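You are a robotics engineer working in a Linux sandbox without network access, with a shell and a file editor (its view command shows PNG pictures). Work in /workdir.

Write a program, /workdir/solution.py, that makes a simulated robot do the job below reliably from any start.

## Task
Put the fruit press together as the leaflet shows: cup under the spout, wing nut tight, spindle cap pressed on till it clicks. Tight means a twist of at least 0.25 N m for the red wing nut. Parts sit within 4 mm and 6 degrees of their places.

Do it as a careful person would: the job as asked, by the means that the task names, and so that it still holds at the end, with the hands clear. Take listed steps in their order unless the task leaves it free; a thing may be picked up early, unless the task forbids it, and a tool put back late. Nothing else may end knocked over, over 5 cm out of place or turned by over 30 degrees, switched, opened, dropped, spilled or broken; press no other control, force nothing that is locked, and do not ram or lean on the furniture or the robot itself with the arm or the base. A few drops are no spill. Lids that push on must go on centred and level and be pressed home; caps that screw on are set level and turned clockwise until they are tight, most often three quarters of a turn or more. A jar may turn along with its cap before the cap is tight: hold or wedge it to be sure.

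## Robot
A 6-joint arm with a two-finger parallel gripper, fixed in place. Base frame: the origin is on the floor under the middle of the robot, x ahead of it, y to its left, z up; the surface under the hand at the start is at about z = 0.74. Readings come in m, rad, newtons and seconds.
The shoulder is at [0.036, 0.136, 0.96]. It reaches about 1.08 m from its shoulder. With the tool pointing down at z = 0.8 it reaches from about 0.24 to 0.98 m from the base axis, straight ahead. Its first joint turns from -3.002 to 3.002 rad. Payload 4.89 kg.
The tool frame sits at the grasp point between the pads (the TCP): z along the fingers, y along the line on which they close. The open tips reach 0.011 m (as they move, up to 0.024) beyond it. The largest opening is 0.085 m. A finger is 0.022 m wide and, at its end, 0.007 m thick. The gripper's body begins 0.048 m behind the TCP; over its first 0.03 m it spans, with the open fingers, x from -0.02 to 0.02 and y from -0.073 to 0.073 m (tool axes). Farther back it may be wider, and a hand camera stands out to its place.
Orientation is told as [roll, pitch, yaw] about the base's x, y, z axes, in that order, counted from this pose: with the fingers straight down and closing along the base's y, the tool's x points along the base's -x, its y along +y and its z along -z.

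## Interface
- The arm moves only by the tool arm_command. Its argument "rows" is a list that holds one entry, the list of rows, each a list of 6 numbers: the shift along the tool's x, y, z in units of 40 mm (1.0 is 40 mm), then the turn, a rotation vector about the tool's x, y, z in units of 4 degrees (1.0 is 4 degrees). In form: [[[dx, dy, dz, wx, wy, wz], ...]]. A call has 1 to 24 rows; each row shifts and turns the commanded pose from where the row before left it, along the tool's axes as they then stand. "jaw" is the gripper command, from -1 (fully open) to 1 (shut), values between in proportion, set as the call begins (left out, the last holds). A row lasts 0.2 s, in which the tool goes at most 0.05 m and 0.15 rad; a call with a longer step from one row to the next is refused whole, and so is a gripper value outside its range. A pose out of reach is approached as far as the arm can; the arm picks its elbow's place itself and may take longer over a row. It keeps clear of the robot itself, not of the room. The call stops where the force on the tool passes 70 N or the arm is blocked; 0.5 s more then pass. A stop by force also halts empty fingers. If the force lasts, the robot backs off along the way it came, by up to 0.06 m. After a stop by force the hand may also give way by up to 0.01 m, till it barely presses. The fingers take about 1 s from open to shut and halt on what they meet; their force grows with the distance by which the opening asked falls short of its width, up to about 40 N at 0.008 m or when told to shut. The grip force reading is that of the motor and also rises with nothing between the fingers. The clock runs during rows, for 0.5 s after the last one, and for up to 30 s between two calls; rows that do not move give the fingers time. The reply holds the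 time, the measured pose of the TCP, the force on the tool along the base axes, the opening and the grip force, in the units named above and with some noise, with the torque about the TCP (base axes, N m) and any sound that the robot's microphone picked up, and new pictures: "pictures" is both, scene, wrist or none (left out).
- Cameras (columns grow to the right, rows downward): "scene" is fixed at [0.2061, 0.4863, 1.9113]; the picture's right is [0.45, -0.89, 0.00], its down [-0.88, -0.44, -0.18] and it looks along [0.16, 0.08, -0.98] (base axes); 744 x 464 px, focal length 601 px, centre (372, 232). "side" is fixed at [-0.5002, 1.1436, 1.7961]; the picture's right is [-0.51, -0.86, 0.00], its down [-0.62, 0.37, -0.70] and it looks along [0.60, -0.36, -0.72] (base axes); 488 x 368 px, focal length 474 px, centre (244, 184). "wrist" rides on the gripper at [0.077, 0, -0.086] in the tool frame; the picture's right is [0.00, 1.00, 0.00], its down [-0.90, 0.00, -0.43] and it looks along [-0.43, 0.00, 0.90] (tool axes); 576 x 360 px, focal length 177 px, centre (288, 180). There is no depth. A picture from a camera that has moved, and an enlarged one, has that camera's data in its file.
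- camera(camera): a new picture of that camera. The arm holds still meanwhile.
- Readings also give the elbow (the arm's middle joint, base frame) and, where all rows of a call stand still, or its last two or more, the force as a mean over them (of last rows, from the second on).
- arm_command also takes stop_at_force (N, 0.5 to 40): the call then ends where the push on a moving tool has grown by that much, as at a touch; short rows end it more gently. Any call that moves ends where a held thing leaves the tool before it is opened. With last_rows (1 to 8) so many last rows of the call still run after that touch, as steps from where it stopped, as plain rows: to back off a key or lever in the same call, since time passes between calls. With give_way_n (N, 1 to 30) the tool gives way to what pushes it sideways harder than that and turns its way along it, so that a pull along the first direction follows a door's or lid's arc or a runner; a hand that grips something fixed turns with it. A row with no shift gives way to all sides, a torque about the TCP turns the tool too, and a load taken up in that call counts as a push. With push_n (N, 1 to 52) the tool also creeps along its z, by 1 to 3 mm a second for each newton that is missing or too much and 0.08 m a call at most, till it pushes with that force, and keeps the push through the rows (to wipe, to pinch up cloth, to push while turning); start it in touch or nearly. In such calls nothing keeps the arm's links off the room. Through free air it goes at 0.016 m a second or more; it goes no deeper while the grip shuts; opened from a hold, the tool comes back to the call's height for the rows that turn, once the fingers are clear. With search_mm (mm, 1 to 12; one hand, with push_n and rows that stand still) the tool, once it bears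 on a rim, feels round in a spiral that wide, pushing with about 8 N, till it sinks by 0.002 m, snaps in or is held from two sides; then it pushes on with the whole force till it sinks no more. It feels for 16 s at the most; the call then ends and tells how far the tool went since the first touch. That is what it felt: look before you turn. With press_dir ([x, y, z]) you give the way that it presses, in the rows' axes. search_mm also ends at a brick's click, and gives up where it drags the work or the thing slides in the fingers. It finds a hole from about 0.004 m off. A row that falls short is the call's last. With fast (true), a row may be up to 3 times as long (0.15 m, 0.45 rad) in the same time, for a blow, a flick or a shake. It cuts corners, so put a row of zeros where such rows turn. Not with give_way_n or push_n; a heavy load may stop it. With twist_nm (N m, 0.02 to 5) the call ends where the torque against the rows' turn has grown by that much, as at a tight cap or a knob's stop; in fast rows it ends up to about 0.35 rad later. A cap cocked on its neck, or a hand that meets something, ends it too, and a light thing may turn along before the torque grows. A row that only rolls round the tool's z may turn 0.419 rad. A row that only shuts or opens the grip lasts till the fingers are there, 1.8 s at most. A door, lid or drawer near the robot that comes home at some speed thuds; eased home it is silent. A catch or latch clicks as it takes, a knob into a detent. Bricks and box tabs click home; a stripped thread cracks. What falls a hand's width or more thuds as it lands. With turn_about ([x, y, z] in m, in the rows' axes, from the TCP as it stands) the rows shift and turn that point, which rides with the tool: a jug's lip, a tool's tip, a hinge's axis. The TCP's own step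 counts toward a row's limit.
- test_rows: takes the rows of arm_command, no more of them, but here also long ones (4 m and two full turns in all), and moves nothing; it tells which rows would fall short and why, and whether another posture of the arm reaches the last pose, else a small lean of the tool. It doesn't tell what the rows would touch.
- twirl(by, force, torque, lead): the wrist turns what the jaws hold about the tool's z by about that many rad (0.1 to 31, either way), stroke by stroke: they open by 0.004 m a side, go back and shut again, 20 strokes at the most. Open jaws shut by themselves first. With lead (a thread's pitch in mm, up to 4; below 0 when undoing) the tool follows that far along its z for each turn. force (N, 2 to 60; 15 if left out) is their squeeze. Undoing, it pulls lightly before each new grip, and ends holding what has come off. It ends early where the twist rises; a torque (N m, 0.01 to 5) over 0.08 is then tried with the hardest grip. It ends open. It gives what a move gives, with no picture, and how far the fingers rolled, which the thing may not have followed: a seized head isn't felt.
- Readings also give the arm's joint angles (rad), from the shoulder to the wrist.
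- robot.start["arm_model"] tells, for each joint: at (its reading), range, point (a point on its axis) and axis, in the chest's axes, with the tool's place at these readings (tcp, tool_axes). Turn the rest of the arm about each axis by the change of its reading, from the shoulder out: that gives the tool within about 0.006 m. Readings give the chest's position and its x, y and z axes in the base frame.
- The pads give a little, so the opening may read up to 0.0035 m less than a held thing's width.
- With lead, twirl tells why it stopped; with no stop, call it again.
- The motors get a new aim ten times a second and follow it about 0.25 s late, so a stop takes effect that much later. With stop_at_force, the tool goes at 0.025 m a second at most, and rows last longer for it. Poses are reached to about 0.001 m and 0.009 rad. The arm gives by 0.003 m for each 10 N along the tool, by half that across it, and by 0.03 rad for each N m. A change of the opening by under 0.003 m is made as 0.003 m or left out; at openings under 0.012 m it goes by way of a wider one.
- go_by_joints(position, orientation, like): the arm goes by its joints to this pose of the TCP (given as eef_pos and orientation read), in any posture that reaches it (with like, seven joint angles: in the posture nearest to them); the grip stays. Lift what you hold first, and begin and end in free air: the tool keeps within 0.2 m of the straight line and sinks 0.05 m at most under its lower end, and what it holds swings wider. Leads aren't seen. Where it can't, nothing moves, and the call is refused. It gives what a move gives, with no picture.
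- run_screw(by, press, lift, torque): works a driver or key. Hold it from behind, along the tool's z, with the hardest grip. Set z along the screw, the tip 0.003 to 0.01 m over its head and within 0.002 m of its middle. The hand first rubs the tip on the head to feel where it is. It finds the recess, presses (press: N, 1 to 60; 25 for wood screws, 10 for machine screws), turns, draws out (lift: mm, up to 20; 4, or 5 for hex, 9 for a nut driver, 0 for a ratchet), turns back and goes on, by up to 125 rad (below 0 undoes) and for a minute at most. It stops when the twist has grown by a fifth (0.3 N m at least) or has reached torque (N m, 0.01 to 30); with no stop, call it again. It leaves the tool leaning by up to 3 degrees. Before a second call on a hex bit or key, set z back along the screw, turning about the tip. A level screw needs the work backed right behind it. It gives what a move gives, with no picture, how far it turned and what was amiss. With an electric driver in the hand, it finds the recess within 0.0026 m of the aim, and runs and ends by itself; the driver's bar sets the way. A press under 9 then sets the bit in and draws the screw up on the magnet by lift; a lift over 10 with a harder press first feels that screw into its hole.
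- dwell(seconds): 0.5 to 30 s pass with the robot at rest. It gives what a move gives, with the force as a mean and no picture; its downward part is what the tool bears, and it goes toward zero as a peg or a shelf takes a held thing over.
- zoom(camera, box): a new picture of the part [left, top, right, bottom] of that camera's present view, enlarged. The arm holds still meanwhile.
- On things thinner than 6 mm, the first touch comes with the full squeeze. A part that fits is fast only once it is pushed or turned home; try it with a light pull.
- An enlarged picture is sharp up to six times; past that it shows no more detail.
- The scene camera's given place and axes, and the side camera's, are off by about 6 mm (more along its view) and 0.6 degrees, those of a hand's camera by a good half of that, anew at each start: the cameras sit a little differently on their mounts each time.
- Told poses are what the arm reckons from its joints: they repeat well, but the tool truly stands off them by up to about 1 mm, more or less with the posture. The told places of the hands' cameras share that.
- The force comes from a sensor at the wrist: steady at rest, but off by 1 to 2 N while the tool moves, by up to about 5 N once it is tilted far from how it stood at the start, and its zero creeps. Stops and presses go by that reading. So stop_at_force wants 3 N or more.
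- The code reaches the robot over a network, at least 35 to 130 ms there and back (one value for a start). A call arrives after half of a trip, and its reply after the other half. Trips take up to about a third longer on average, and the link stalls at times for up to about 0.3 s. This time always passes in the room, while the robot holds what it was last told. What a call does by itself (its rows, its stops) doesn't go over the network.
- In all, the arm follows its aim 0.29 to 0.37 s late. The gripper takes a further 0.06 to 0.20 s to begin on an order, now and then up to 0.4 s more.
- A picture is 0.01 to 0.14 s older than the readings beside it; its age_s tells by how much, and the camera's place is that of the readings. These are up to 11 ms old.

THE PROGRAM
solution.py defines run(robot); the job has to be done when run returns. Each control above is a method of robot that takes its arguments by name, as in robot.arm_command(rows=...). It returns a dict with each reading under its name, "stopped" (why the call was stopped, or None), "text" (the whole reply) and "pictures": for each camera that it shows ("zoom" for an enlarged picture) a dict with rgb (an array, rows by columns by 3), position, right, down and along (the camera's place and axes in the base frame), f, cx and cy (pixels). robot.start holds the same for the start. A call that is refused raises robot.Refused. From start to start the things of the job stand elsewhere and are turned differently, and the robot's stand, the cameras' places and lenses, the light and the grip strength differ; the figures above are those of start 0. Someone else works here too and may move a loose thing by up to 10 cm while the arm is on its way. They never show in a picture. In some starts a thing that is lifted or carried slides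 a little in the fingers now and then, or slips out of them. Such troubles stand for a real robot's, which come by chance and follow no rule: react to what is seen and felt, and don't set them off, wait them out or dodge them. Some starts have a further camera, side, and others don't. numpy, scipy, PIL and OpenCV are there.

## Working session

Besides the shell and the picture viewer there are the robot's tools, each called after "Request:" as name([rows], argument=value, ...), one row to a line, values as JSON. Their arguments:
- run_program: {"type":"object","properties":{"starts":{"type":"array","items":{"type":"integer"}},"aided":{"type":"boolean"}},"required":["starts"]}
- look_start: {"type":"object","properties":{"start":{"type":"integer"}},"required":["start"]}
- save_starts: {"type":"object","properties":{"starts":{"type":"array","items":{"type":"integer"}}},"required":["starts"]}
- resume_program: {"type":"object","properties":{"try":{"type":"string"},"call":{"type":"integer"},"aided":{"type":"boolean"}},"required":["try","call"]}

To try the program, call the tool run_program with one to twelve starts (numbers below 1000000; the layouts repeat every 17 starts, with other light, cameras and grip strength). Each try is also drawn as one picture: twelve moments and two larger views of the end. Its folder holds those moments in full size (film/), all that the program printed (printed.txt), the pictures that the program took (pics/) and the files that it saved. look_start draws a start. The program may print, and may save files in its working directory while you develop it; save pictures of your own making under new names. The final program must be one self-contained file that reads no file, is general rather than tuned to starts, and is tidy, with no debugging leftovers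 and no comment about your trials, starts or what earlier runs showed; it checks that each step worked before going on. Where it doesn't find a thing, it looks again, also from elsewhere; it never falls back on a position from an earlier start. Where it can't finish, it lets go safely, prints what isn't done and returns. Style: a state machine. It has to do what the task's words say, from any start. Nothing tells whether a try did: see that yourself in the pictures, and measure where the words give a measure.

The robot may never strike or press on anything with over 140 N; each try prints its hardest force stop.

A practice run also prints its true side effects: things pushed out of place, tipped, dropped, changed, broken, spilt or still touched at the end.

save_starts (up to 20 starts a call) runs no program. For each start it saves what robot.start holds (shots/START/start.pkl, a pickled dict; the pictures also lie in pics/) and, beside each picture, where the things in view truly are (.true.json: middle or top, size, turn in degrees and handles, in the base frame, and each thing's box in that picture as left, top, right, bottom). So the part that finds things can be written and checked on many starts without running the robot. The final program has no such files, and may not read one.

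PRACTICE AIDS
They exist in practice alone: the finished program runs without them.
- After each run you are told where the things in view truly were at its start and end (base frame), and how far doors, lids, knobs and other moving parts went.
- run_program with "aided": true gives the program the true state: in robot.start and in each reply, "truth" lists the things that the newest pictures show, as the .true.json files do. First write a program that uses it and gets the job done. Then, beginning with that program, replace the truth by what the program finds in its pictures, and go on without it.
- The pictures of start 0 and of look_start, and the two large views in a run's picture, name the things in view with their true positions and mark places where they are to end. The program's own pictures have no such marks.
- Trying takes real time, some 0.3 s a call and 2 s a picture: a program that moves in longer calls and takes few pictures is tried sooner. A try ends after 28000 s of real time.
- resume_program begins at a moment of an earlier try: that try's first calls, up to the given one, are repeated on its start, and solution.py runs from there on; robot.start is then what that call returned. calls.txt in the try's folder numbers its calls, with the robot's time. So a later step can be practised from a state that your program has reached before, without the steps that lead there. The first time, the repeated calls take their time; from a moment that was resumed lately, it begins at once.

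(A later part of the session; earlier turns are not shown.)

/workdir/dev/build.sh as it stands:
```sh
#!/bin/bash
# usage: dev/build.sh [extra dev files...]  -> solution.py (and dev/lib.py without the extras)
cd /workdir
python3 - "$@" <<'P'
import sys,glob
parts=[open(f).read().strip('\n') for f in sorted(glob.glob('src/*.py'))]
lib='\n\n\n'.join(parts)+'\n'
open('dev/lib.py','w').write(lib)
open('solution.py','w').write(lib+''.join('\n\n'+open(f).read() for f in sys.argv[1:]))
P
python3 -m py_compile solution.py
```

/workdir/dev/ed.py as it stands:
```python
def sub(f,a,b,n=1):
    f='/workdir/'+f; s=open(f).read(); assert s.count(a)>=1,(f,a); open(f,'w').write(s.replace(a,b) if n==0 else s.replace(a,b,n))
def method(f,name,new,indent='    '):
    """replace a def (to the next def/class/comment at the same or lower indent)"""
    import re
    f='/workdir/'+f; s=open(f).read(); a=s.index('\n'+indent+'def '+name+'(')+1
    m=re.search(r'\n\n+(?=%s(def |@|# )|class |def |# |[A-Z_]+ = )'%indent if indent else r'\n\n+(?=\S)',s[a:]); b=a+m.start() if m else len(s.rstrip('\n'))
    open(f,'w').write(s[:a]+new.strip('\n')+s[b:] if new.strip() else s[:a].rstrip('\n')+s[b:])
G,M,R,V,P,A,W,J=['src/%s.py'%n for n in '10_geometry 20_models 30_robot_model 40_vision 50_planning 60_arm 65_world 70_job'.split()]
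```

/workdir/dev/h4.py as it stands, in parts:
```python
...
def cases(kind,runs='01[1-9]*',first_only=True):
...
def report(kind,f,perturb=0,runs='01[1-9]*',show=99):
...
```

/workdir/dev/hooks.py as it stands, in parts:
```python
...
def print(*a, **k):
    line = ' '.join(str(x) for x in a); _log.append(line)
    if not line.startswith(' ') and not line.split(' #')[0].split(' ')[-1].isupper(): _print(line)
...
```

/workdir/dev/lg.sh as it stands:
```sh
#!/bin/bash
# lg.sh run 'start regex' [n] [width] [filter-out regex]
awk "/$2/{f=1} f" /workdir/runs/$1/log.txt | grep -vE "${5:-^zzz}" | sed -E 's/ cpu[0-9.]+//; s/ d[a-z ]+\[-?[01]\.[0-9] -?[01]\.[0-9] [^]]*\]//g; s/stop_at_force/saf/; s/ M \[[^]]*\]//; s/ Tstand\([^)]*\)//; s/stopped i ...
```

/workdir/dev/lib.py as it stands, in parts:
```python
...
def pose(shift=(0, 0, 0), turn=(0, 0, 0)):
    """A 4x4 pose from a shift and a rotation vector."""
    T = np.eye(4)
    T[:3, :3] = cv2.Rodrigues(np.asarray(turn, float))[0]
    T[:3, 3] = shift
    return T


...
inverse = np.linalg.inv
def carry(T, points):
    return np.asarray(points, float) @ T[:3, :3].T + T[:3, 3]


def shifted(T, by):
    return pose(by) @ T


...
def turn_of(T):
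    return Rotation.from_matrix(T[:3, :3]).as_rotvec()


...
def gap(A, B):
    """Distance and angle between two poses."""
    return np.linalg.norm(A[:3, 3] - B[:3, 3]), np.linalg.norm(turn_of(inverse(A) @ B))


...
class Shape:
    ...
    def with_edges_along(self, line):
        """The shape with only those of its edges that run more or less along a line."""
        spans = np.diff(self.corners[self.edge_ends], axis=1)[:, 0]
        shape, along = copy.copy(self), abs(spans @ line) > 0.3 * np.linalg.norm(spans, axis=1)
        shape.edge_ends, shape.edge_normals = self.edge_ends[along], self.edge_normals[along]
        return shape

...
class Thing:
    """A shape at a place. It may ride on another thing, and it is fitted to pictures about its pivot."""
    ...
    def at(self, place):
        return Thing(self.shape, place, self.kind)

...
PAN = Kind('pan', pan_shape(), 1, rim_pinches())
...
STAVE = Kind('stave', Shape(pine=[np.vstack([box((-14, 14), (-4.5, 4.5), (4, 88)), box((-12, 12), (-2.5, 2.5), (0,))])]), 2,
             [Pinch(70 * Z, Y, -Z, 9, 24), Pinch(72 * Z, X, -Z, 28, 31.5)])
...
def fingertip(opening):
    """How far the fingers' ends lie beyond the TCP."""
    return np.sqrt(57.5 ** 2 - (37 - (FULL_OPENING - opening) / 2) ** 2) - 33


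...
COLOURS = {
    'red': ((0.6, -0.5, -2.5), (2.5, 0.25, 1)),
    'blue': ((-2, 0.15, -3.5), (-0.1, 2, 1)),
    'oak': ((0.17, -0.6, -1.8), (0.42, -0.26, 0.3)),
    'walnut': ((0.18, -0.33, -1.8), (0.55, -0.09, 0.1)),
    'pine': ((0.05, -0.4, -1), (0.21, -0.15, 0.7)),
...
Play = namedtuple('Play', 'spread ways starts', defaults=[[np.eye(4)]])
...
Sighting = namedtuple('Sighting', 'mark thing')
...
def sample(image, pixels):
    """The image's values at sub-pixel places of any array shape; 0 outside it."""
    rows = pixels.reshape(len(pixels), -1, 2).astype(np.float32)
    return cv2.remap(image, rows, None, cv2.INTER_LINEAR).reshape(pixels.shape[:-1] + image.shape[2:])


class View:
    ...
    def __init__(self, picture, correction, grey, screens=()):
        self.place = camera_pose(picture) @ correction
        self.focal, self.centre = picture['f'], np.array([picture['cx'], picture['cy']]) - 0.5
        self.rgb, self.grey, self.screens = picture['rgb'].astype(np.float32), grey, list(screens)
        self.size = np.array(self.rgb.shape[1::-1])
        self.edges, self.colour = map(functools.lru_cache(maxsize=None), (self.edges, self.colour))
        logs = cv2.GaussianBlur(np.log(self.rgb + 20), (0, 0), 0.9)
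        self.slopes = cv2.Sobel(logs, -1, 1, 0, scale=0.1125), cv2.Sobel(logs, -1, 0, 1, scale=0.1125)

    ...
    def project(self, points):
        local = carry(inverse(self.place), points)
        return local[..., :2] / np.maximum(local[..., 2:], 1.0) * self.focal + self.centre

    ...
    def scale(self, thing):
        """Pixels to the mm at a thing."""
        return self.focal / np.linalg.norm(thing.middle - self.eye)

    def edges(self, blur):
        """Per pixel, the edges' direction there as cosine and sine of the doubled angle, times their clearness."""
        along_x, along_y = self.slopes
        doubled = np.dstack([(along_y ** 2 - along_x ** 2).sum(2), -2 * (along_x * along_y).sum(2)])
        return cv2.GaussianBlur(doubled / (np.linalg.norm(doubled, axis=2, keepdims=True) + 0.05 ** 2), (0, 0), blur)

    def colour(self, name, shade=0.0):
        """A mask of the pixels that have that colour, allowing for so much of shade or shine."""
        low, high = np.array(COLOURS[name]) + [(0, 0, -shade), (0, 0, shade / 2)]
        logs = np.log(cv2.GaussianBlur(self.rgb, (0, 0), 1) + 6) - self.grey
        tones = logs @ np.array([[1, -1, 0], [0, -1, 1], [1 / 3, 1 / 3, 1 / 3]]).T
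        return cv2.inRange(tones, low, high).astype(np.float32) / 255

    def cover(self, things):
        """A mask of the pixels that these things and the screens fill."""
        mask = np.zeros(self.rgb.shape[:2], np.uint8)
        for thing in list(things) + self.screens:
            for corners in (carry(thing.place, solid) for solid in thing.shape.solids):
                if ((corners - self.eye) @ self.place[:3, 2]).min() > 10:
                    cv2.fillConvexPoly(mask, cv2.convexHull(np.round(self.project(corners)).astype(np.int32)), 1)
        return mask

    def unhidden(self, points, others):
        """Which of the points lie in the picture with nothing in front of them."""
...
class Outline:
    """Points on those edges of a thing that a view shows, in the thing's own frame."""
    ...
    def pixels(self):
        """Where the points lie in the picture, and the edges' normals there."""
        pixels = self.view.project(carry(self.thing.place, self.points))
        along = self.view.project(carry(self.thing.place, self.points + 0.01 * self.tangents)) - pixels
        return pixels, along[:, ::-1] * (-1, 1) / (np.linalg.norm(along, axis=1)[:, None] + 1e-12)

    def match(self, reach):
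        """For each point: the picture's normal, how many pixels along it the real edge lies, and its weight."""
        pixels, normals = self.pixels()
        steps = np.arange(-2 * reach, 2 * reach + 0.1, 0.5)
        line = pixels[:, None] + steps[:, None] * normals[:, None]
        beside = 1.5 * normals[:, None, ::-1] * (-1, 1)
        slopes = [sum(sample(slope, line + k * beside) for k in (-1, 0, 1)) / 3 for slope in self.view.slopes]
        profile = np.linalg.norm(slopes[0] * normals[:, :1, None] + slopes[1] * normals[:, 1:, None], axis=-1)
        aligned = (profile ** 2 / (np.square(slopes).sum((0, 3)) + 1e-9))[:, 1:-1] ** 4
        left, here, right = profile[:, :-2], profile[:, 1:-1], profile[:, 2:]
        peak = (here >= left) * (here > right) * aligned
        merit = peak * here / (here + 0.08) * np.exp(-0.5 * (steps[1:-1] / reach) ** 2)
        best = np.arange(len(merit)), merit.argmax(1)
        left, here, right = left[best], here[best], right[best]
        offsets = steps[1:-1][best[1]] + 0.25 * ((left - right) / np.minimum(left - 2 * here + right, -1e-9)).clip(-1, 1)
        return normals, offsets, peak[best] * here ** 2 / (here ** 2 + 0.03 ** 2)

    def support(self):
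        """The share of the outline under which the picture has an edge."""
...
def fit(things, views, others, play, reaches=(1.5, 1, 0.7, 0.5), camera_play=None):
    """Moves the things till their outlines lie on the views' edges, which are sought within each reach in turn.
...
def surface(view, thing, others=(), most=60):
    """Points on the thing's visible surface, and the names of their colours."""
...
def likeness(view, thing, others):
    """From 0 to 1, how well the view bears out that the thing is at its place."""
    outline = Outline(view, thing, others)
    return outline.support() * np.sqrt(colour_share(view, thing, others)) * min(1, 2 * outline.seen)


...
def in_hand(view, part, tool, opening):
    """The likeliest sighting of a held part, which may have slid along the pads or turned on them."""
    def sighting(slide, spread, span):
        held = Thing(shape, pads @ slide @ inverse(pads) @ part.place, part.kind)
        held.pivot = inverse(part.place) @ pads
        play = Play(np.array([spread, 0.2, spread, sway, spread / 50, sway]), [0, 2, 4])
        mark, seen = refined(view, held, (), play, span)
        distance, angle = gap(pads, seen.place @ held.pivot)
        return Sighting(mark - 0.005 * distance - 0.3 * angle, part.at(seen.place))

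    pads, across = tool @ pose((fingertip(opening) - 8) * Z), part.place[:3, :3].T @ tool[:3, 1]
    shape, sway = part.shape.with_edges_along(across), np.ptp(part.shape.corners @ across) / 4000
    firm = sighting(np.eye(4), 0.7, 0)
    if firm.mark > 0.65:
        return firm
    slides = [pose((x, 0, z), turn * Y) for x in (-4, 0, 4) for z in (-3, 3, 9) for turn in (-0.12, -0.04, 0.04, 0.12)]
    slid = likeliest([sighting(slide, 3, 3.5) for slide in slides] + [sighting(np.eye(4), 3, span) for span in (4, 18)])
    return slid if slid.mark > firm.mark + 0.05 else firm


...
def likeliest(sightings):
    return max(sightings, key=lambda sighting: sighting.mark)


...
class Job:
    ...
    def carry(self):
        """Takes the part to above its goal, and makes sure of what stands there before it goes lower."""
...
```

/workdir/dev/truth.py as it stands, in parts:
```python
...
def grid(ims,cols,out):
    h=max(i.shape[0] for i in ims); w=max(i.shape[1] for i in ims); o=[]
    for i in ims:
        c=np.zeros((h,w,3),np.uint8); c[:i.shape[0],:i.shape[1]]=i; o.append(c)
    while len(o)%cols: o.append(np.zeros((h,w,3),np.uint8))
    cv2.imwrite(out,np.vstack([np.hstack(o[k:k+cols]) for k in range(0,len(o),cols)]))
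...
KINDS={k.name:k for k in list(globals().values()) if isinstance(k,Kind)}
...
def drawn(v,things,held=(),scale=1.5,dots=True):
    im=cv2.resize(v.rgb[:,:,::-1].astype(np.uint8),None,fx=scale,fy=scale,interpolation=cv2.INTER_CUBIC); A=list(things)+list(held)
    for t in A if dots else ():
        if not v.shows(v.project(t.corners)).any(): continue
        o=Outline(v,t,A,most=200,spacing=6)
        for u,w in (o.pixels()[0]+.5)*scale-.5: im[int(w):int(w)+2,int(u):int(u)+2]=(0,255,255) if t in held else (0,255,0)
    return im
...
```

```bash
cd /workdir/dev && sed -i 's/^k=KINDS/if __name__=="__main__": k=KINDS/; s/^report(k,new/if __name__=="__main__": report(k,new/' _t.py && cp _t.py h5.py && cat > _t.py <<'E'
from h5 import *
want={'016_start14':[299],'016_start6':[141],'016_start16':[451,338,242],'016_start15':[302,161]}
ims=[]
for r,c,v,prior,after,true,own in cases(STAVE,'016*'):
    if c not in want.get(r,[]): continue
    m,h=new(v,prior,v.d['tool'],v.d['opening']); print(r,c,'%.2f'%m,own,(inverse(v.d['tool'])@h.place-inverse(v.d['tool'])@prior.place)[:3,3])
    im=drawn(v,[],[h],3.2,True); im=np.clip((im/255.)**0.6*255,0,255).astype(np.uint8)
    for u,w in (Outline(v,prior,most=200,spacing=6).pixels()[0]+.5)*3.2-.5: im[int(w):int(w)+2,int(u):int(u)+2]=(0,0,255)
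    p=(v.project(prior.middle)*3.2).astype(int)
    ims.append(im[max(p[1]-300,0):p[1]+520,p[0]-110:p[0]+110])
grid(ims,7,'/workdir/pics/m1.png')
E
python3 _t.py; ./lg.sh 016_start14 'ALIGN #298' 8; ./lg.sh 016_start6 'ALIGN #140' 12
```

```text
016_start14 299 0.64 [ 2.9 -0.3 -4.8 -0.   2. ] [ 7.44 -0.33  0.69]
016_start15 161 0.52 [0.4 0.8 1.1 0.  0. ] [0.81 0.17 0.13]
016_start15 302 0.56 [  6.7   2.  -10.7  -0.    2. ] [0.79 0.35 1.36]
016_start16 242 0.77 [ 0.1  0.5 -0.8 -0.   1. ] [-1.66  0.2   1.86]
016_start16 338 0.75 [ 1.2  1.7 -1.8 -0.   1. ] [1.26 0.01 1.81]
016_start16 451 0.56 [ 2.  -2.3 -3.  -0.   1. ] [-0.96  0.37  1.89]
016_start6 141 0.77 [-2.2 -5.4  3.5 -1.   2. ] [-3.78  0.63  1.69]
stave 1 ALIGN #298-300 stave:0.64,0.64 cage:0.34 slide[-4.1 -0.0 5.0 | -0.0 2.0 0.0] Tcage(1.1 1.1 0.2 2 t0) Tstave(2.9 -0.3 -4.8 -0 t2)
stave 1 ALIGN #300-302 stave:0.66,0.64 cage:0.37 slide[0.2 0.0 -0.1 | 0.0 -0.8 -0.0] Tcage(1.0 1.3 0.2 1 t0) Tstave(3.6 -1.0 -3.7 -1 t1)
   #303 saf=3.50 z216.8 F [-0.1, -2.2, 0.8] w8.7/38N 
   #304 saf=3.50 z184.2 F [-0.1, 0.2, -0.7] w8.7/38N row 21: touch STOP
   short 1.6
stave 1 INSERT #302-304
   #305 jaw=0.43 z184.2 F [-0.7, 0.6, -0.3] w24.8/0N 
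stave 1 RELEASE #304-306
stave 4 ALIGN #140-142 stave:0.73 cage:0.27 slide[0.6 0.0 0.7 | 0.1 0.1 -0.1] Tcage(-1.2 -0.1 -0.0 1 t0) Tstave(-2.2 -5.4 3.5 -1 t2)
   #143 saf=3.50 z250.2 F [-0.1, 0.4, 0.5] w28.1/22N row 6: touch STOP
   short 70.1
   #145 saf=3.50 z250.1 F [0.1, 0.4, -0.3] w28.1/22N row 4: touch STOP
   short 70.0
   #147 saf=3.50 z250.2 F [-0.1, 0.3, -0.3] w28.1/22N row 4: touch STOP
   short 70.1
   #149 saf=3.50 z250.1 F [-0.1, 0.2, 0.1] w28.1/22N row 3: touch STOP
   short 70.0
   #151 saf=3.50 z211.2 F [0.1, 0.2, -0.7] w28.1/22N 
   #152 saf=3.50 z184.1 F [0.2, -0.1, 0.2] w28.1/23N row 18: touch STOP
   short 4.0
```

View /workdir/pics/m1.png

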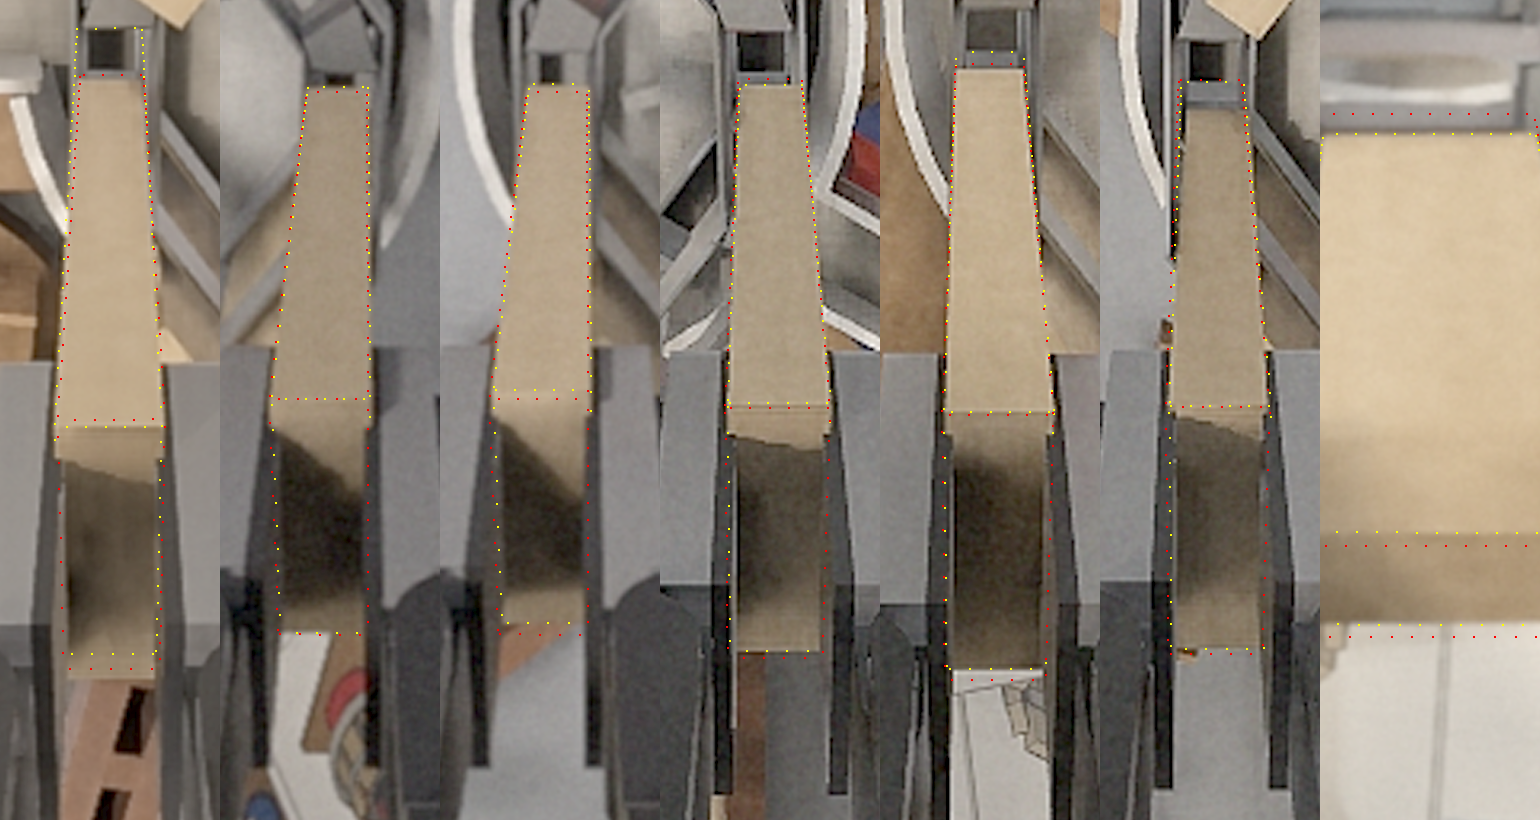

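```bash
cd /workdir/dev && cat > _e.py <<'E'
from ed import *
sub(V,'''        self.edges, self.colour = map(functools.lru_cache(maxsize=None), (self.edges, self.colour))
''','''        self.tint, self.memo = None, {}
''')
method(V,'edges','''
    def edges(self, blur):
        """Per pixel, the edges' direction there as cosine and sine of the doubled angle, times their clearness."""
        if blur not in self.memo:
            along_x, along_y = self.slopes
            doubled = np.dstack([(along_y ** 2 - along_x ** 2).sum(2), -2 * (along_x * along_y).sum(2)])
            doubled /= np.linalg.norm(doubled, axis=2, keepdims=True) + 0.05 ** 2
            self.memo[blur] = cv2.GaussianBlur(doubled, (0, 0), blur)
        return self.memo[blur]

    @functools.cached_property
    def tones(self):
        """Per pixel, the three numbers by which colours are told."""
        logs = np.log(cv2.GaussianBlur(self.rgb, (0, 0), 1) + 6) - self.grey
        return np.float32(logs @ np.array([[1, -1, 0], [0, -1, 1], [1 / 3, 1 / 3, 1 / 3]]).T)
''')
method(V,'colour','''
    def colour(self, name, shade=0.0):
        """A mask of the pixels that have that colour, allowing for so much of shade or shine."""
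        if (name, shade) not in self.memo:
            low, high = np.array(COLOURS[name]) + [(0, 0, -shade), (0, 0, shade / 2)]
            self.memo[name, shade] = cv2.inRange(self.tones, low, high).astype(np.float32) / 255
        return self.memo[name, shade]

    def tinted(self, thing):
        """The view with only those edges that have the thing's hue on one side."""
        view, points = copy.copy(self), surface(self, thing)[0]
        if len(points):
            hue = np.median(sample(self.tones, self.project(points)), axis=0)[:2]
            apart = np.linalg.norm(self.tones[..., :2] - hue, axis=2) / max(0.65 * np.linalg.norm(hue), 0.15)
            view.tint = cv2.dilate(1 / (1 + apart ** 6), np.ones((5, 5)))
        return view
''')
sub(V,'''        peak = (here >= left) * (here > right) * aligned
''','''        peak = (here >= left) * (here > right) * aligned
        if self.view.tint is not None:
            peak *= sample(self.view.tint, line[:, 1:-1])
''')
E
python3 _e.py && ./build.sh && sed -i 's/^    pads, across = tool/    view = view.tinted(part)\n    pads, across = tool/' h5.py && export OMP_NUM_THREADS=1 OPENBLAS_NUM_THREADS=1; python3 h5.py stave 1 > /tmp/a.txt & python3 _t.py; wait; cat /tmp/a.txt
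```

```text
016_start14 299 0.60 [ 2.9 -0.3 -4.8 -0.   2. ] [ 7.46 -0.34  0.69]
016_start15 161 0.51 [0.4 0.8 1.1 0.  0. ] [0.78 0.17 0.18]
016_start15 302 0.56 [  6.7   2.  -10.7  -0.    2. ] [0.79 0.35 1.38]
016_start16 242 0.75 [ 0.1  0.5 -0.8 -0.   1. ] [-1.68  0.2   1.87]
016_start16 338 0.75 [ 1.2  1.7 -1.8 -0.   1. ] [-1.75 -0.01  2.84]
016_start16 451 0.50 [ 2.  -2.3 -3.  -0.   1. ] [-0.9   0.4   1.84]
016_start6 141 0.78 [-2.2 -5.4  3.5 -1.   2. ] [-3.85  0.65  2.  ]
stave 61 cases, truth 61 time 0.5 marks [0.5  0.62 0.77 0.83]
  new mean [ 0.34 -0.1  -0.42] sd [1.4  0.86 1.13]  old mean [-0.44 -0.06  0.14] sd [1.51 0.91 2.01]
  turn mean [-0.    0.16 -0.01] sd [0.09 0.78 0.02]
    11/1:140 [ 1.54  0.19 -0.67  0.05  0.49  0.02  0.53  1.    0.5  -0.01 -0.3 ]
    11/4:145 [ 1.64 -0.09 -0.72  0.03 -0.14 -0.02  0.82  1.   -0.05  0.31 -0.1 ]
    11/4:206 [ 1.73 -1.32 -0.   -0.06  0.16 -0.02  0.83  1.    0.19 -0.81  0.39]
    16/14:124 [ 1.73 -1.73 -0.38  0.03 -0.18 -0.03  0.78  1.    1.58 -1.55 -0.09]
    16/14:145 [-1.93  1.41 -1.09 -0.01  0.3  -0.01  0.81  1.   -2.47  1.6  -0.29]
    16/14:164 [ 1.56 -1.28 -0.85  0.01  0.51 -0.    0.8   1.    0.87 -1.04 -0.11]
    16/14:299 [ 5.93 -0.61  0.54  0.05  5.21 -0.01  0.6   1.   -2.31 -0.28  4.78]
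    16/15:134 [ 1.63  0.21 -0.98  0.09  0.43 -0.    0.64  1.    1.96  0.27 -1.91]
    16/15:161 [-1.92  0.18 -1.1   0.04  0.53 -0.    0.51  1.   -2.    0.01 -1.09]
    16/15:302 [-2.44  0.4  -2.2  -0.05  0.43 -0.    0.56  1.   -6.59  0.04 10.71]
    16/16:242 [-2.61 -0.97  2.21 -0.01 -0.57 -0.01  0.75  1.    0.03 -1.17  0.79]
    16/16:281 [-1.31 -1.54  1.13  0.09 -0.39 -0.    0.75  1.   -1.43 -1.57  1.31]
    16/16:300 [-2.8   2.55  1.84  0.07 -0.23 -0.    0.78  1.   -3.11  2.5   2.48]
    16/16:319 [-2.08 -0.64  1.24 -0.07 -0.42 -0.01  0.78  1.   -2.27 -0.93  1.53]
    16/16:338 [ 0.09  1.63  0.95  0.11 -0.18 -0.01  0.75  1.   -0.31  1.63  1.8 ]
    16/16:427 [ 1.83 -1.02  0.27  0.09  0.86 -0.02  0.76  1.   -0.8  -1.04  2.31]
    16/16:451 [ 3.63 -1.07 -0.54 -0.07  0.11  0.    0.5   1.   -2.66 -1.47  3.01]
    16/6:141 [ 0.15 -1.65 -2.17 -0.55 -2.16 -0.16  0.78  1.    4.87 -2.4  -3.45]
  recovered 58 61
[[-5.39 -0.01 -3.39  4.67]
 [ 3.46 -0.05 -1.18  1.77]
 [ 1.64 -0.18 -1.22  0.43]]
```

View /workdir/pics/m1.png

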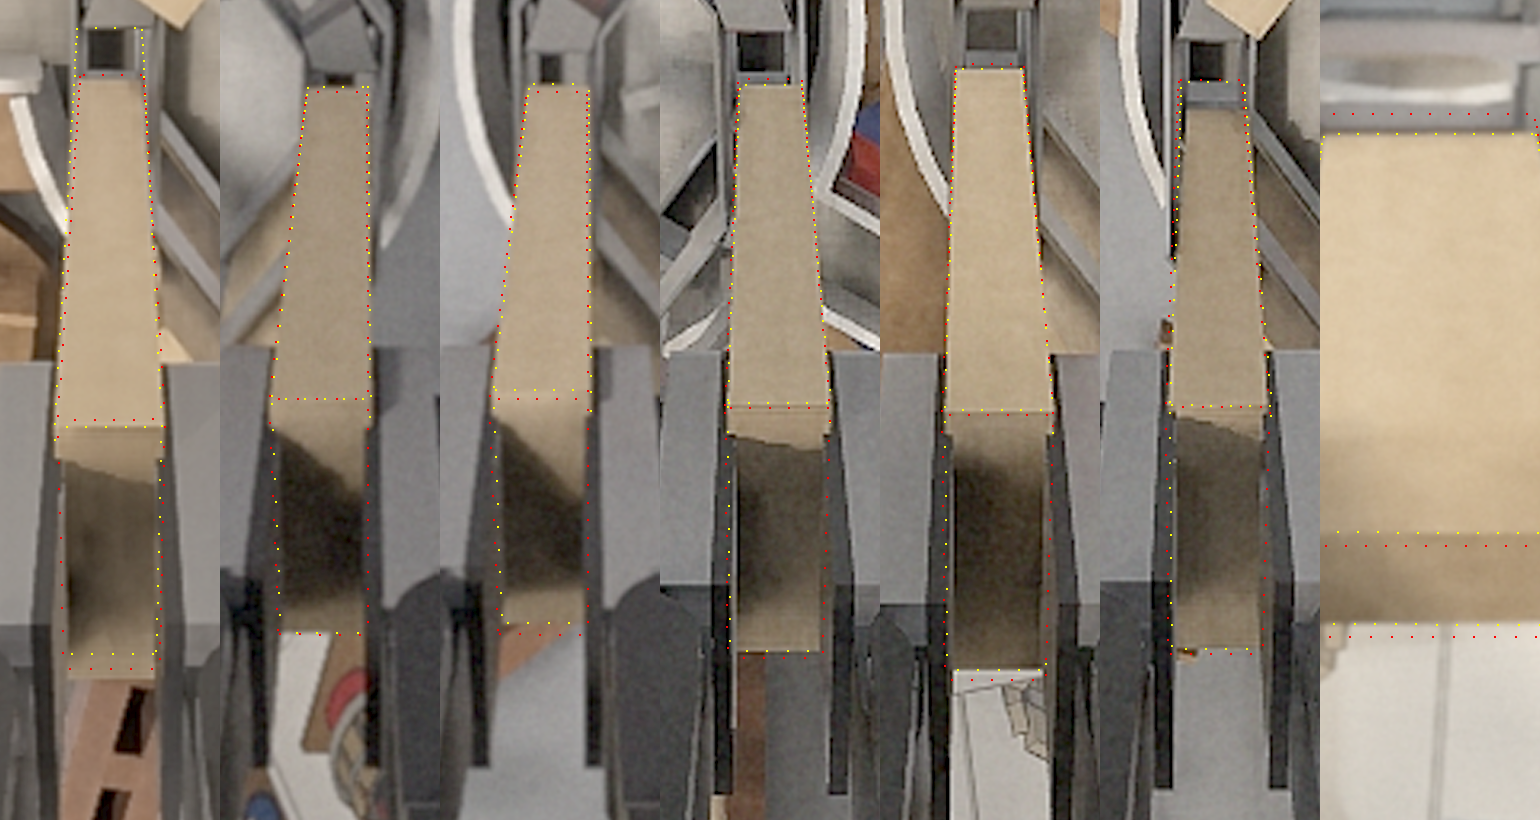

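```bash
cd /workdir/dev && cat > _t.py <<'E'
from h4 import *
want={'016_start14':[299],'016_start16':[451]}
ims=[]
for r,c,v,part,after,true,own in cases(STAVE,'016_start1[46]'):
    if c not in want.get(r,[]): continue
    tool,opening=v.d['tool'],v.d['opening']; view=v.tinted(part)
    pads, across = tool @ pose((fingertip(opening) - 8) * Z), part.place[:3, :3].T @ tool[:3, 1]
    crosswise, sway = part.shape.with_edges_along(across), np.ptp(part.shape.corners @ across) / 4000
    play = Play(np.array([1, 0.4, 2, sway, 0.04, sway]), [])
    print(r,c,v.scale(part))
    for down in (0,3):
      for turn in (-.08,-.04,0,.04,.08):
        held = part.at(shifted(pads @ pose(turn=turn*Y) @ inverse(pads) @ part.place, -down * Z))
        held.pivot = inverse(part.place) @ pads
        fit([held], [view], (), play, (2.5, 2, 1.5, 1, 0.7, 0.5))
        o=Outline(view, Thing(crosswise, held.place)); _,off,w=o.match(2); zs=np.round(o.points[:,2]+o.points[:,0]/14)
        D=inverse(pads)@held.place@held.pivot
        print(down,turn,D[:3,3],'%.1f'%np.degrees(turn_of(D)[1]),'all %.2f cross %.2f'%(likeness(view,held,()),o.support()),[(int(z),int((zs==z).sum()),round(float(np.median(off[zs==z])),1),round(float(w[zs==z].mean()),2)) for z in sorted(set(zs))])
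    p=v.project(part.middle).astype(int); sl=np.s_[max(p[1]-100,0):p[1]+160,p[0]-50:p[0]+50]
    ims+=[cv2.resize(x,None,fx=3,fy=3) for x in (v.rgb[sl][:,:,::-1].astype(np.uint8),np.dstack([view.tint[sl]*255]*3).astype(np.uint8))]
grid(ims,4,'/workdir/pics/m1.png')
E
python3 _t.py
```

```text
016_start14 299 2.6213483321679325
0 -0.08 [ 0.62 -0.21 -1.99] -0.3 all 0.62 cross 0.56 [(3, 7, 2.3, 0.42), (87, 11, -0.2, 0.81), (89, 10, -0.1, 0.55)]
0 -0.04 [ 0.8  -0.22 -2.06] 0.3 all 0.63 cross 0.58 [(3, 7, 0.2, 0.45), (87, 11, 0.1, 0.81), (89, 10, 0.4, 0.56)]
0 0 [ 0.9  -0.23 -2.1 ] 0.6 all 0.64 cross 0.60 [(3, 7, -0.1, 0.43), (87, 11, 0.1, 0.81), (89, 10, 0.5, 0.53)]
0 0.04 [ 0.81 -0.24 -0.48] 3.6 all 0.59 cross 0.36 [(3, 6, -0.5, 0.0), (87, 11, 0.1, 0.84), (89, 10, -2.3, 0.26)]
0 0.08 [ 0.76 -0.26  0.36] 5.1 all 0.61 cross 0.66 [(3, 6, -0.1, 0.7), (87, 11, 0.1, 0.82), (89, 10, -0.2, 0.38)]
3 -0.08 [ 1.16 -0.21  1.99] -2.0 all 0.52 cross 0.19 [(3, 7, 2.4, 0.46), (87, 10, 0.4, 0.03), (89, 10, -0.8, 0.37)]
3 -0.04 [ 1.04 -0.22  2.03] -0.8 all 0.54 cross 0.19 [(3, 7, -0.1, 0.4), (87, 10, 1.9, 0.03), (89, 10, -0.9, 0.37)]
3 0 [ 0.82 -0.23  1.71] 0.8 all 0.54 cross 0.07 [(3, 7, -3.5, 0.24), (87, 10, 0.0, 0.01), (89, 10, 1.1, 0.39)]
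3 0.04 [ 0.38 -0.27  1.01] 5.2 all 0.61 cross 0.66 [(3, 7, 0.0, 0.61), (87, 11, 0.0, 0.79), (89, 9, 0.5, 0.42)]
3 0.08 [ 0.33 -0.27  1.09] 5.3 all 0.61 cross 0.64 [(3, 7, -0.0, 0.62), (87, 11, 0.1, 0.78), (89, 9, 0.5, 0.42)]
016_start16 451 2.585228879985901
0 -0.08 [-0.15  0.42  0.18] -3.8 all 0.61 cross 0.37 [(3, 7, -0.0, 0.67), (87, 10, -0.6, 0.25), (89, 9, -1.9, 0.63)]
0 -0.04 [-0.62  0.38  0.1 ] -2.8 all 0.57 cross 0.23 [(3, 7, -1.4, 0.69), (87, 10, -1.0, 0.51), (89, 9, -3.1, 0.6)]
0 0 [-0.58  0.31  1.06] -0.0 all 0.56 cross 0.42 [(3, 6, -0.3, 0.25), (87, 11, -1.2, 0.56), (89, 9, -0.5, 0.59)]
0 0.04 [-0.85  0.26  1.4 ] 2.6 all 0.50 cross 0.36 [(3, 6, -0.8, 0.04), (87, 11, 0.6, 0.58), (89, 9, -0.0, 0.57)]
0 0.08 [-0.62  0.21  1.06] 5.1 all 0.47 cross 0.44 [(3, 7, 0.1, 0.4), (87, 11, 1.6, 0.51), (89, 9, 0.3, 0.57)]
3 -0.08 [-0.19  0.42  2.45] -4.5 all 0.57 cross 0.26 [(3, 6, -0.0, 0.72), (87, 11, 0.7, 0.13), (89, 9, 3.2, 0.6)]
3 -0.04 [-0.51  0.35  1.45] -1.5 all 0.58 cross 0.37 [(3, 6, -2.6, 0.31), (87, 11, -0.6, 0.32), (89, 9, 0.4, 0.6)]
3 0 [-1.04  0.31  1.84] 0.1 all 0.59 cross 0.46 [(3, 6, -0.2, 0.2), (87, 11, -0.1, 0.45), (89, 9, 0.0, 0.58)]
3 0.04 [-0.84  0.21  3.56] 4.2 all 0.47 cross 0.31 [(3, 6, 1.1, 0.48), (87, 11, -0.9, 0.53), (89, 9, -0.5, 0.1)]
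3 0.08 [-0.88  0.2   3.67] 4.6 all 0.48 cross 0.40 [(3, 6, 0.1, 0.48), (87, 11, -0.5, 0.53), (89, 9, -0.4, 0.1)]
```

View /workdir/pics/m1.png

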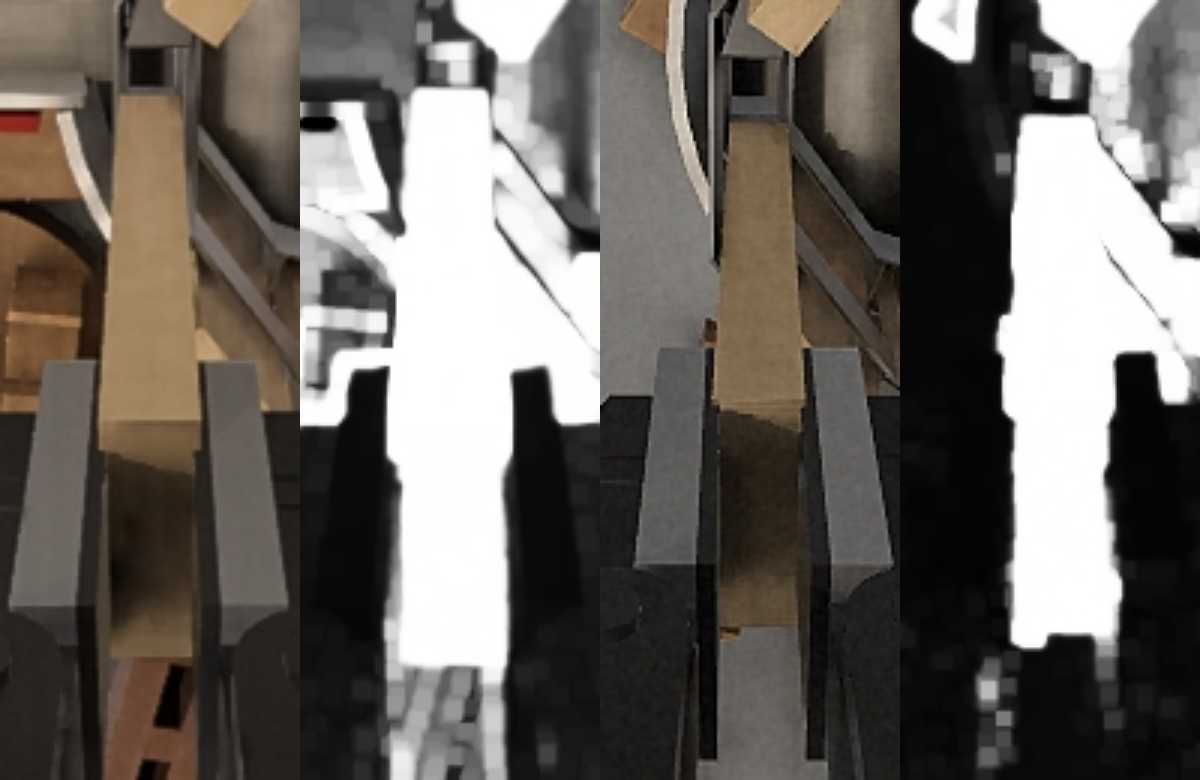

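```bash
cd /workdir/dev && cat > _e.py <<'E'
from ed import *
sub(V,'''            view.tint = cv2.dilate(1 / (1 + apart ** 6), np.ones((5, 5)))''','''            view.tint = cv2.GaussianBlur(1 / (1 + apart ** 6), (0, 0), 1.5)''')
sub(V,"max(0.65 * np.linalg.norm(hue), 0.15)","max(0.5 * np.linalg.norm(hue), 0.15)")
sub(V,'''            peak *= sample(self.view.tint, line[:, 1:-1])''','''            peak *= np.maximum(*(sample(self.view.tint, line[:, 1:-1] + k * normals[:, None]) for k in (-3, 3)))''')
E
python3 _e.py && ./build.sh && cat > h5.py <<'E'
from h4 import *
def new(view, part, tool, opening):
    def sighting(down, turn):
        held = Thing(crosswise, shifted(pads @ pose(turn=turn) @ inverse(pads) @ part.place, -down * Z), part.kind)
        held.pivot = inverse(part.place) @ pads
        fit([held], [view], (), play, (2.5, 2, 1.5, 1, 0.7, 0.5))
        slide = held.place @ held.pivot
        share = sample(view.tint, view.project(carry(held.place, face))).mean()
        mark = Outline(view, held).support() * share ** 2
        return Sighting(mark - np.linalg.norm((slide - pads)[:3, 3] * (0.025, 0.025, 0.005)) - 0.5 * gap(pads, slide)[1], part.at(held.place))
    view = view.tinted(part)
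    face = carry(inverse(part.place), surface(view, part)[0])
    pads, across = tool @ pose((fingertip(opening) - 8) * Z), part.place[:3, :3].T @ tool[:3, 1]
    crosswise, sway = part.shape.with_edges_along(across), np.ptp(part.shape.corners @ across) / 4000
    play = Play(np.array([2, 0.3, 3, sway, 0.06, sway]), [])
    spins = (-0.1,-0.05,0,0.05,0.1) if part.kind is PAN else (0,)
    return likeliest([sighting(down, (0, turn, spin)) for down in (0, 3, 6, 9) for turn in (-0.08, -0.04, 0, 0.04, 0.08) for spin in spins])
if __name__=="__main__": report(KINDS[sys.argv[1]],new,int(sys.argv[2]),show=1.8)
E
export OMP_NUM_THREADS=1 OPENBLAS_NUM_THREADS=1; python3 h5.py stave 2 > /tmp/a.txt & python3 h5.py pan 0;  python3 h5.py cage 1; wait; cat /tmp/a.txt
```

```text
pan 18 cases, truth 18 time 4.2 marks [0.37 0.39 0.64 0.7 ]
  new mean [ 0.19  0.21 -1.55] sd [1.02 0.91 1.12]  old mean [ 0.32  0.16 -1.46] sd [0.76 0.87 0.88]
  turn mean [-0.21  0.07 -0.3 ] sd [0.34 0.88 1.28]
    13/12:83 [ 0.39  1.84 -2.19 -0.67  0.62 -2.02  0.64  1.    0.07  1.2  -1.96]
    16/0:48 [-2.82  1.32 -4.66 -0.1  -1.23  2.11  0.37  1.    0.34  1.31 -2.63]
    16/3:62 [-0.3  -2.12 -1.07  0.05 -2.67 -3.26  0.38  1.   -0.5  -1.9  -0.47]
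cage 8 cases, truth 8 time 1.5 marks [0.41 0.41 0.48 0.53]
  new mean [-0.07  0.37 -1.44] sd [0.7  0.86 1.94]  old mean [-0.07  0.27 -1.26] sd [0.72 0.89 1.81]
  turn mean [-0.16 -0.25 -0.05] sd [0.72 0.2  0.17]
    11/4:66 [ 0.42  1.96 -1.03  0.66 -0.52  0.06  0.52  1.    0.34  2.11 -1.  ]
  recovered 8 8
[]
stave 61 cases, truth 61 time 0.2 marks [0.36 0.49 0.69 0.81]
  new mean [-0.02 -0.09 -0.18] sd [1.16 0.9  1.18]  old mean [-0.44 -0.06  0.14] sd [1.51 0.91 2.01]
  turn mean [ 0.    0.06 -0.  ] sd [0.01 0.59 0.01]
    16/14:145 [-2.07  1.6  -0.92  0.    0.31 -0.    0.76  1.   -2.47  1.6  -0.29]
    16/15:134 [ 1.81  0.27 -1.65  0.    0.26 -0.    0.63  1.    1.96  0.27 -1.91]
    16/15:161 [-2.1   0.01 -0.51  0.    0.78 -0.    0.51  1.   -2.    0.01 -1.09]
    16/15:302 [-2.54  0.04 -2.38 -0.    0.3   0.    0.47  1.   -6.59  0.04 10.71]
    16/16:242 [-2.66 -1.17  2.34 -0.   -0.53  0.    0.71  1.    0.03 -1.17  0.79]
    16/16:300 [-3.08  2.5   2.37  0.   -0.15 -0.    0.68  1.   -3.11  2.5   2.48]
    16/16:319 [-2.23 -0.93  1.32 -0.   -0.45  0.    0.67  1.   -2.27 -0.93  1.53]
    16/16:427 [ 2.79 -1.04 -0.92  0.    0.93 -0.    0.66  1.   -0.8  -1.04  2.31]
    16/6:141 [-0.81 -2.38 -0.29  0.09 -1.72 -0.11  0.78  1.    4.87 -2.4  -3.45]
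  recovered 118 122
[[-1.23  0.03  1.21  0.29]
 [ 1.24  0.03  1.53  1.94]
 [ 1.79  0.02 -0.83  0.68]
 [ 2.04  0.01 -1.    0.76]]
```

```bash
cd /workdir/dev && cat > _t.py <<'E'
from h5 import *
ims=[]
for r,c,v,prior,after,true,own in cases(PAN,'016_start[013]'):
    m,h=new(v,prior,v.d['tool'],v.d['opening']); D=inverse(prior.place)@h.place; print(r,c,'%.2f'%m,own,D[:3,3],np.degrees(turn_of(D)))
    im=drawn(v,[],[h],1.5,True); ims.append(im)
    ims.append(cv2.resize(np.dstack([v.tinted(prior).tint*255]*3).astype(np.uint8),None,fx=1.5,fy=1.5))
grid(ims[:4],2,'/workdir/pics/m1.png')
E
python3 _t.py; ./lg.sh 016_start0 'pan CHOOSE' 30
```

```text
016_start0 48 0.37 [-0.1 -0.   2.7  1.   3. ] [-0.68  2.53  2.7 ] [ 0.28  0.9  -2.25]
016_start1 47 0.49 [-0.1  1.4  0.2  1.   0. ] [-0.56 -0.26  0.25] [-0.59  0.17 -0.99]
016_start3 62 0.38 [-1.2 -0.7  0.  -5.   0. ] [ 0.21 -0.35 -1.12] [1.74 2.91 2.5 ]
pan CHOOSE #35-35 pitch 15 tip [65.73 37.95  6.5 ] roll 1.7/-1.5
   #36 jaw=0.47 z113.2 F [0.7, -0.1, 0.3] w22.4/0N 
pan APPROACH #35-39 pan:0.63,0.62 dpan[-2.3 -0.6 0.0 | 0.0 0.0 0.8] Tpan(0.7 0.8 0.0 1 t0)
pan AIM #39-41 pan:0.48 Tpan(0.5 1.7 0.0 1 t0)
   #43 saf=4.00 z31.7 F [1.7, 0.5, 0.0] w22.4/0N 
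   #44 jaw=1.00 z31.9 F [2.3, -0.2, 2.5] w4.4/38N 
pan GRASP #41-45
pan CARRY #45-47 stand:0.50 dstand[-2.2 0.6 0.0 | -0.0 0.0 -0.2] Tpan(0.1 -0.4 1.8 2 t2)
pan ALIGN #47-49 pan:0.31,0.31 stand:0.52 Tpan(-0.1 -0.0 2.7 1 t3)
pan ALIGN #49-51 pan:0.31,0.30 stand:0.53 Tpan(-0.3 -1.3 1.6 2 t2)
   #52 saf=3.50 z224.1 F [0.1, -0.2, -1.9] w4.4/37N row 20: touch STOP
   short 112.6
   #54 saf=3.50 z225.0 F [-0.5, -0.3, -1.9] w4.4/37N row 4: touch STOP
   short 113.5
   #56 saf=3.50 z226.4 F [0.7, -0.5, -1.7] w4.4/37N row 4: touch STOP
   short 114.9
   #58 saf=3.50 z226.5 F [-0.2, -1.1, -1.9] w4.4/37N row 4: touch STOP
   short 115.0
   #60 saf=3.50 z226.2 F [-0.1, -0.2, -1.8] w4.4/37N row 4: touch STOP
   short 114.7
   #62 saf=3.50 z224.8 F [-0.6, 0.6, -1.6] w4.4/37N row 5: touch STOP
   short 113.3
   #64 saf=3.50 z226.6 F [0.8, -0.7, -2.3] w4.4/37N row 4: touch STOP
   short 115.1
   #66 saf=3.50 z226.6 F [0.1, -1.0, -1.7] w4.4/37N row 4: touch STOP
   short 115.1
   #68 saf=3.50 z225.1 F [0.7, 0.0, -2.2] w4.4/37N row 5: touch STOP
   short 113.6
pan INSERT #51-69
pan ALIGN #69-71 pan:0.31,0.31 stand:0.50 Tpan(0.0 1.0 1.6 1 t3)
```

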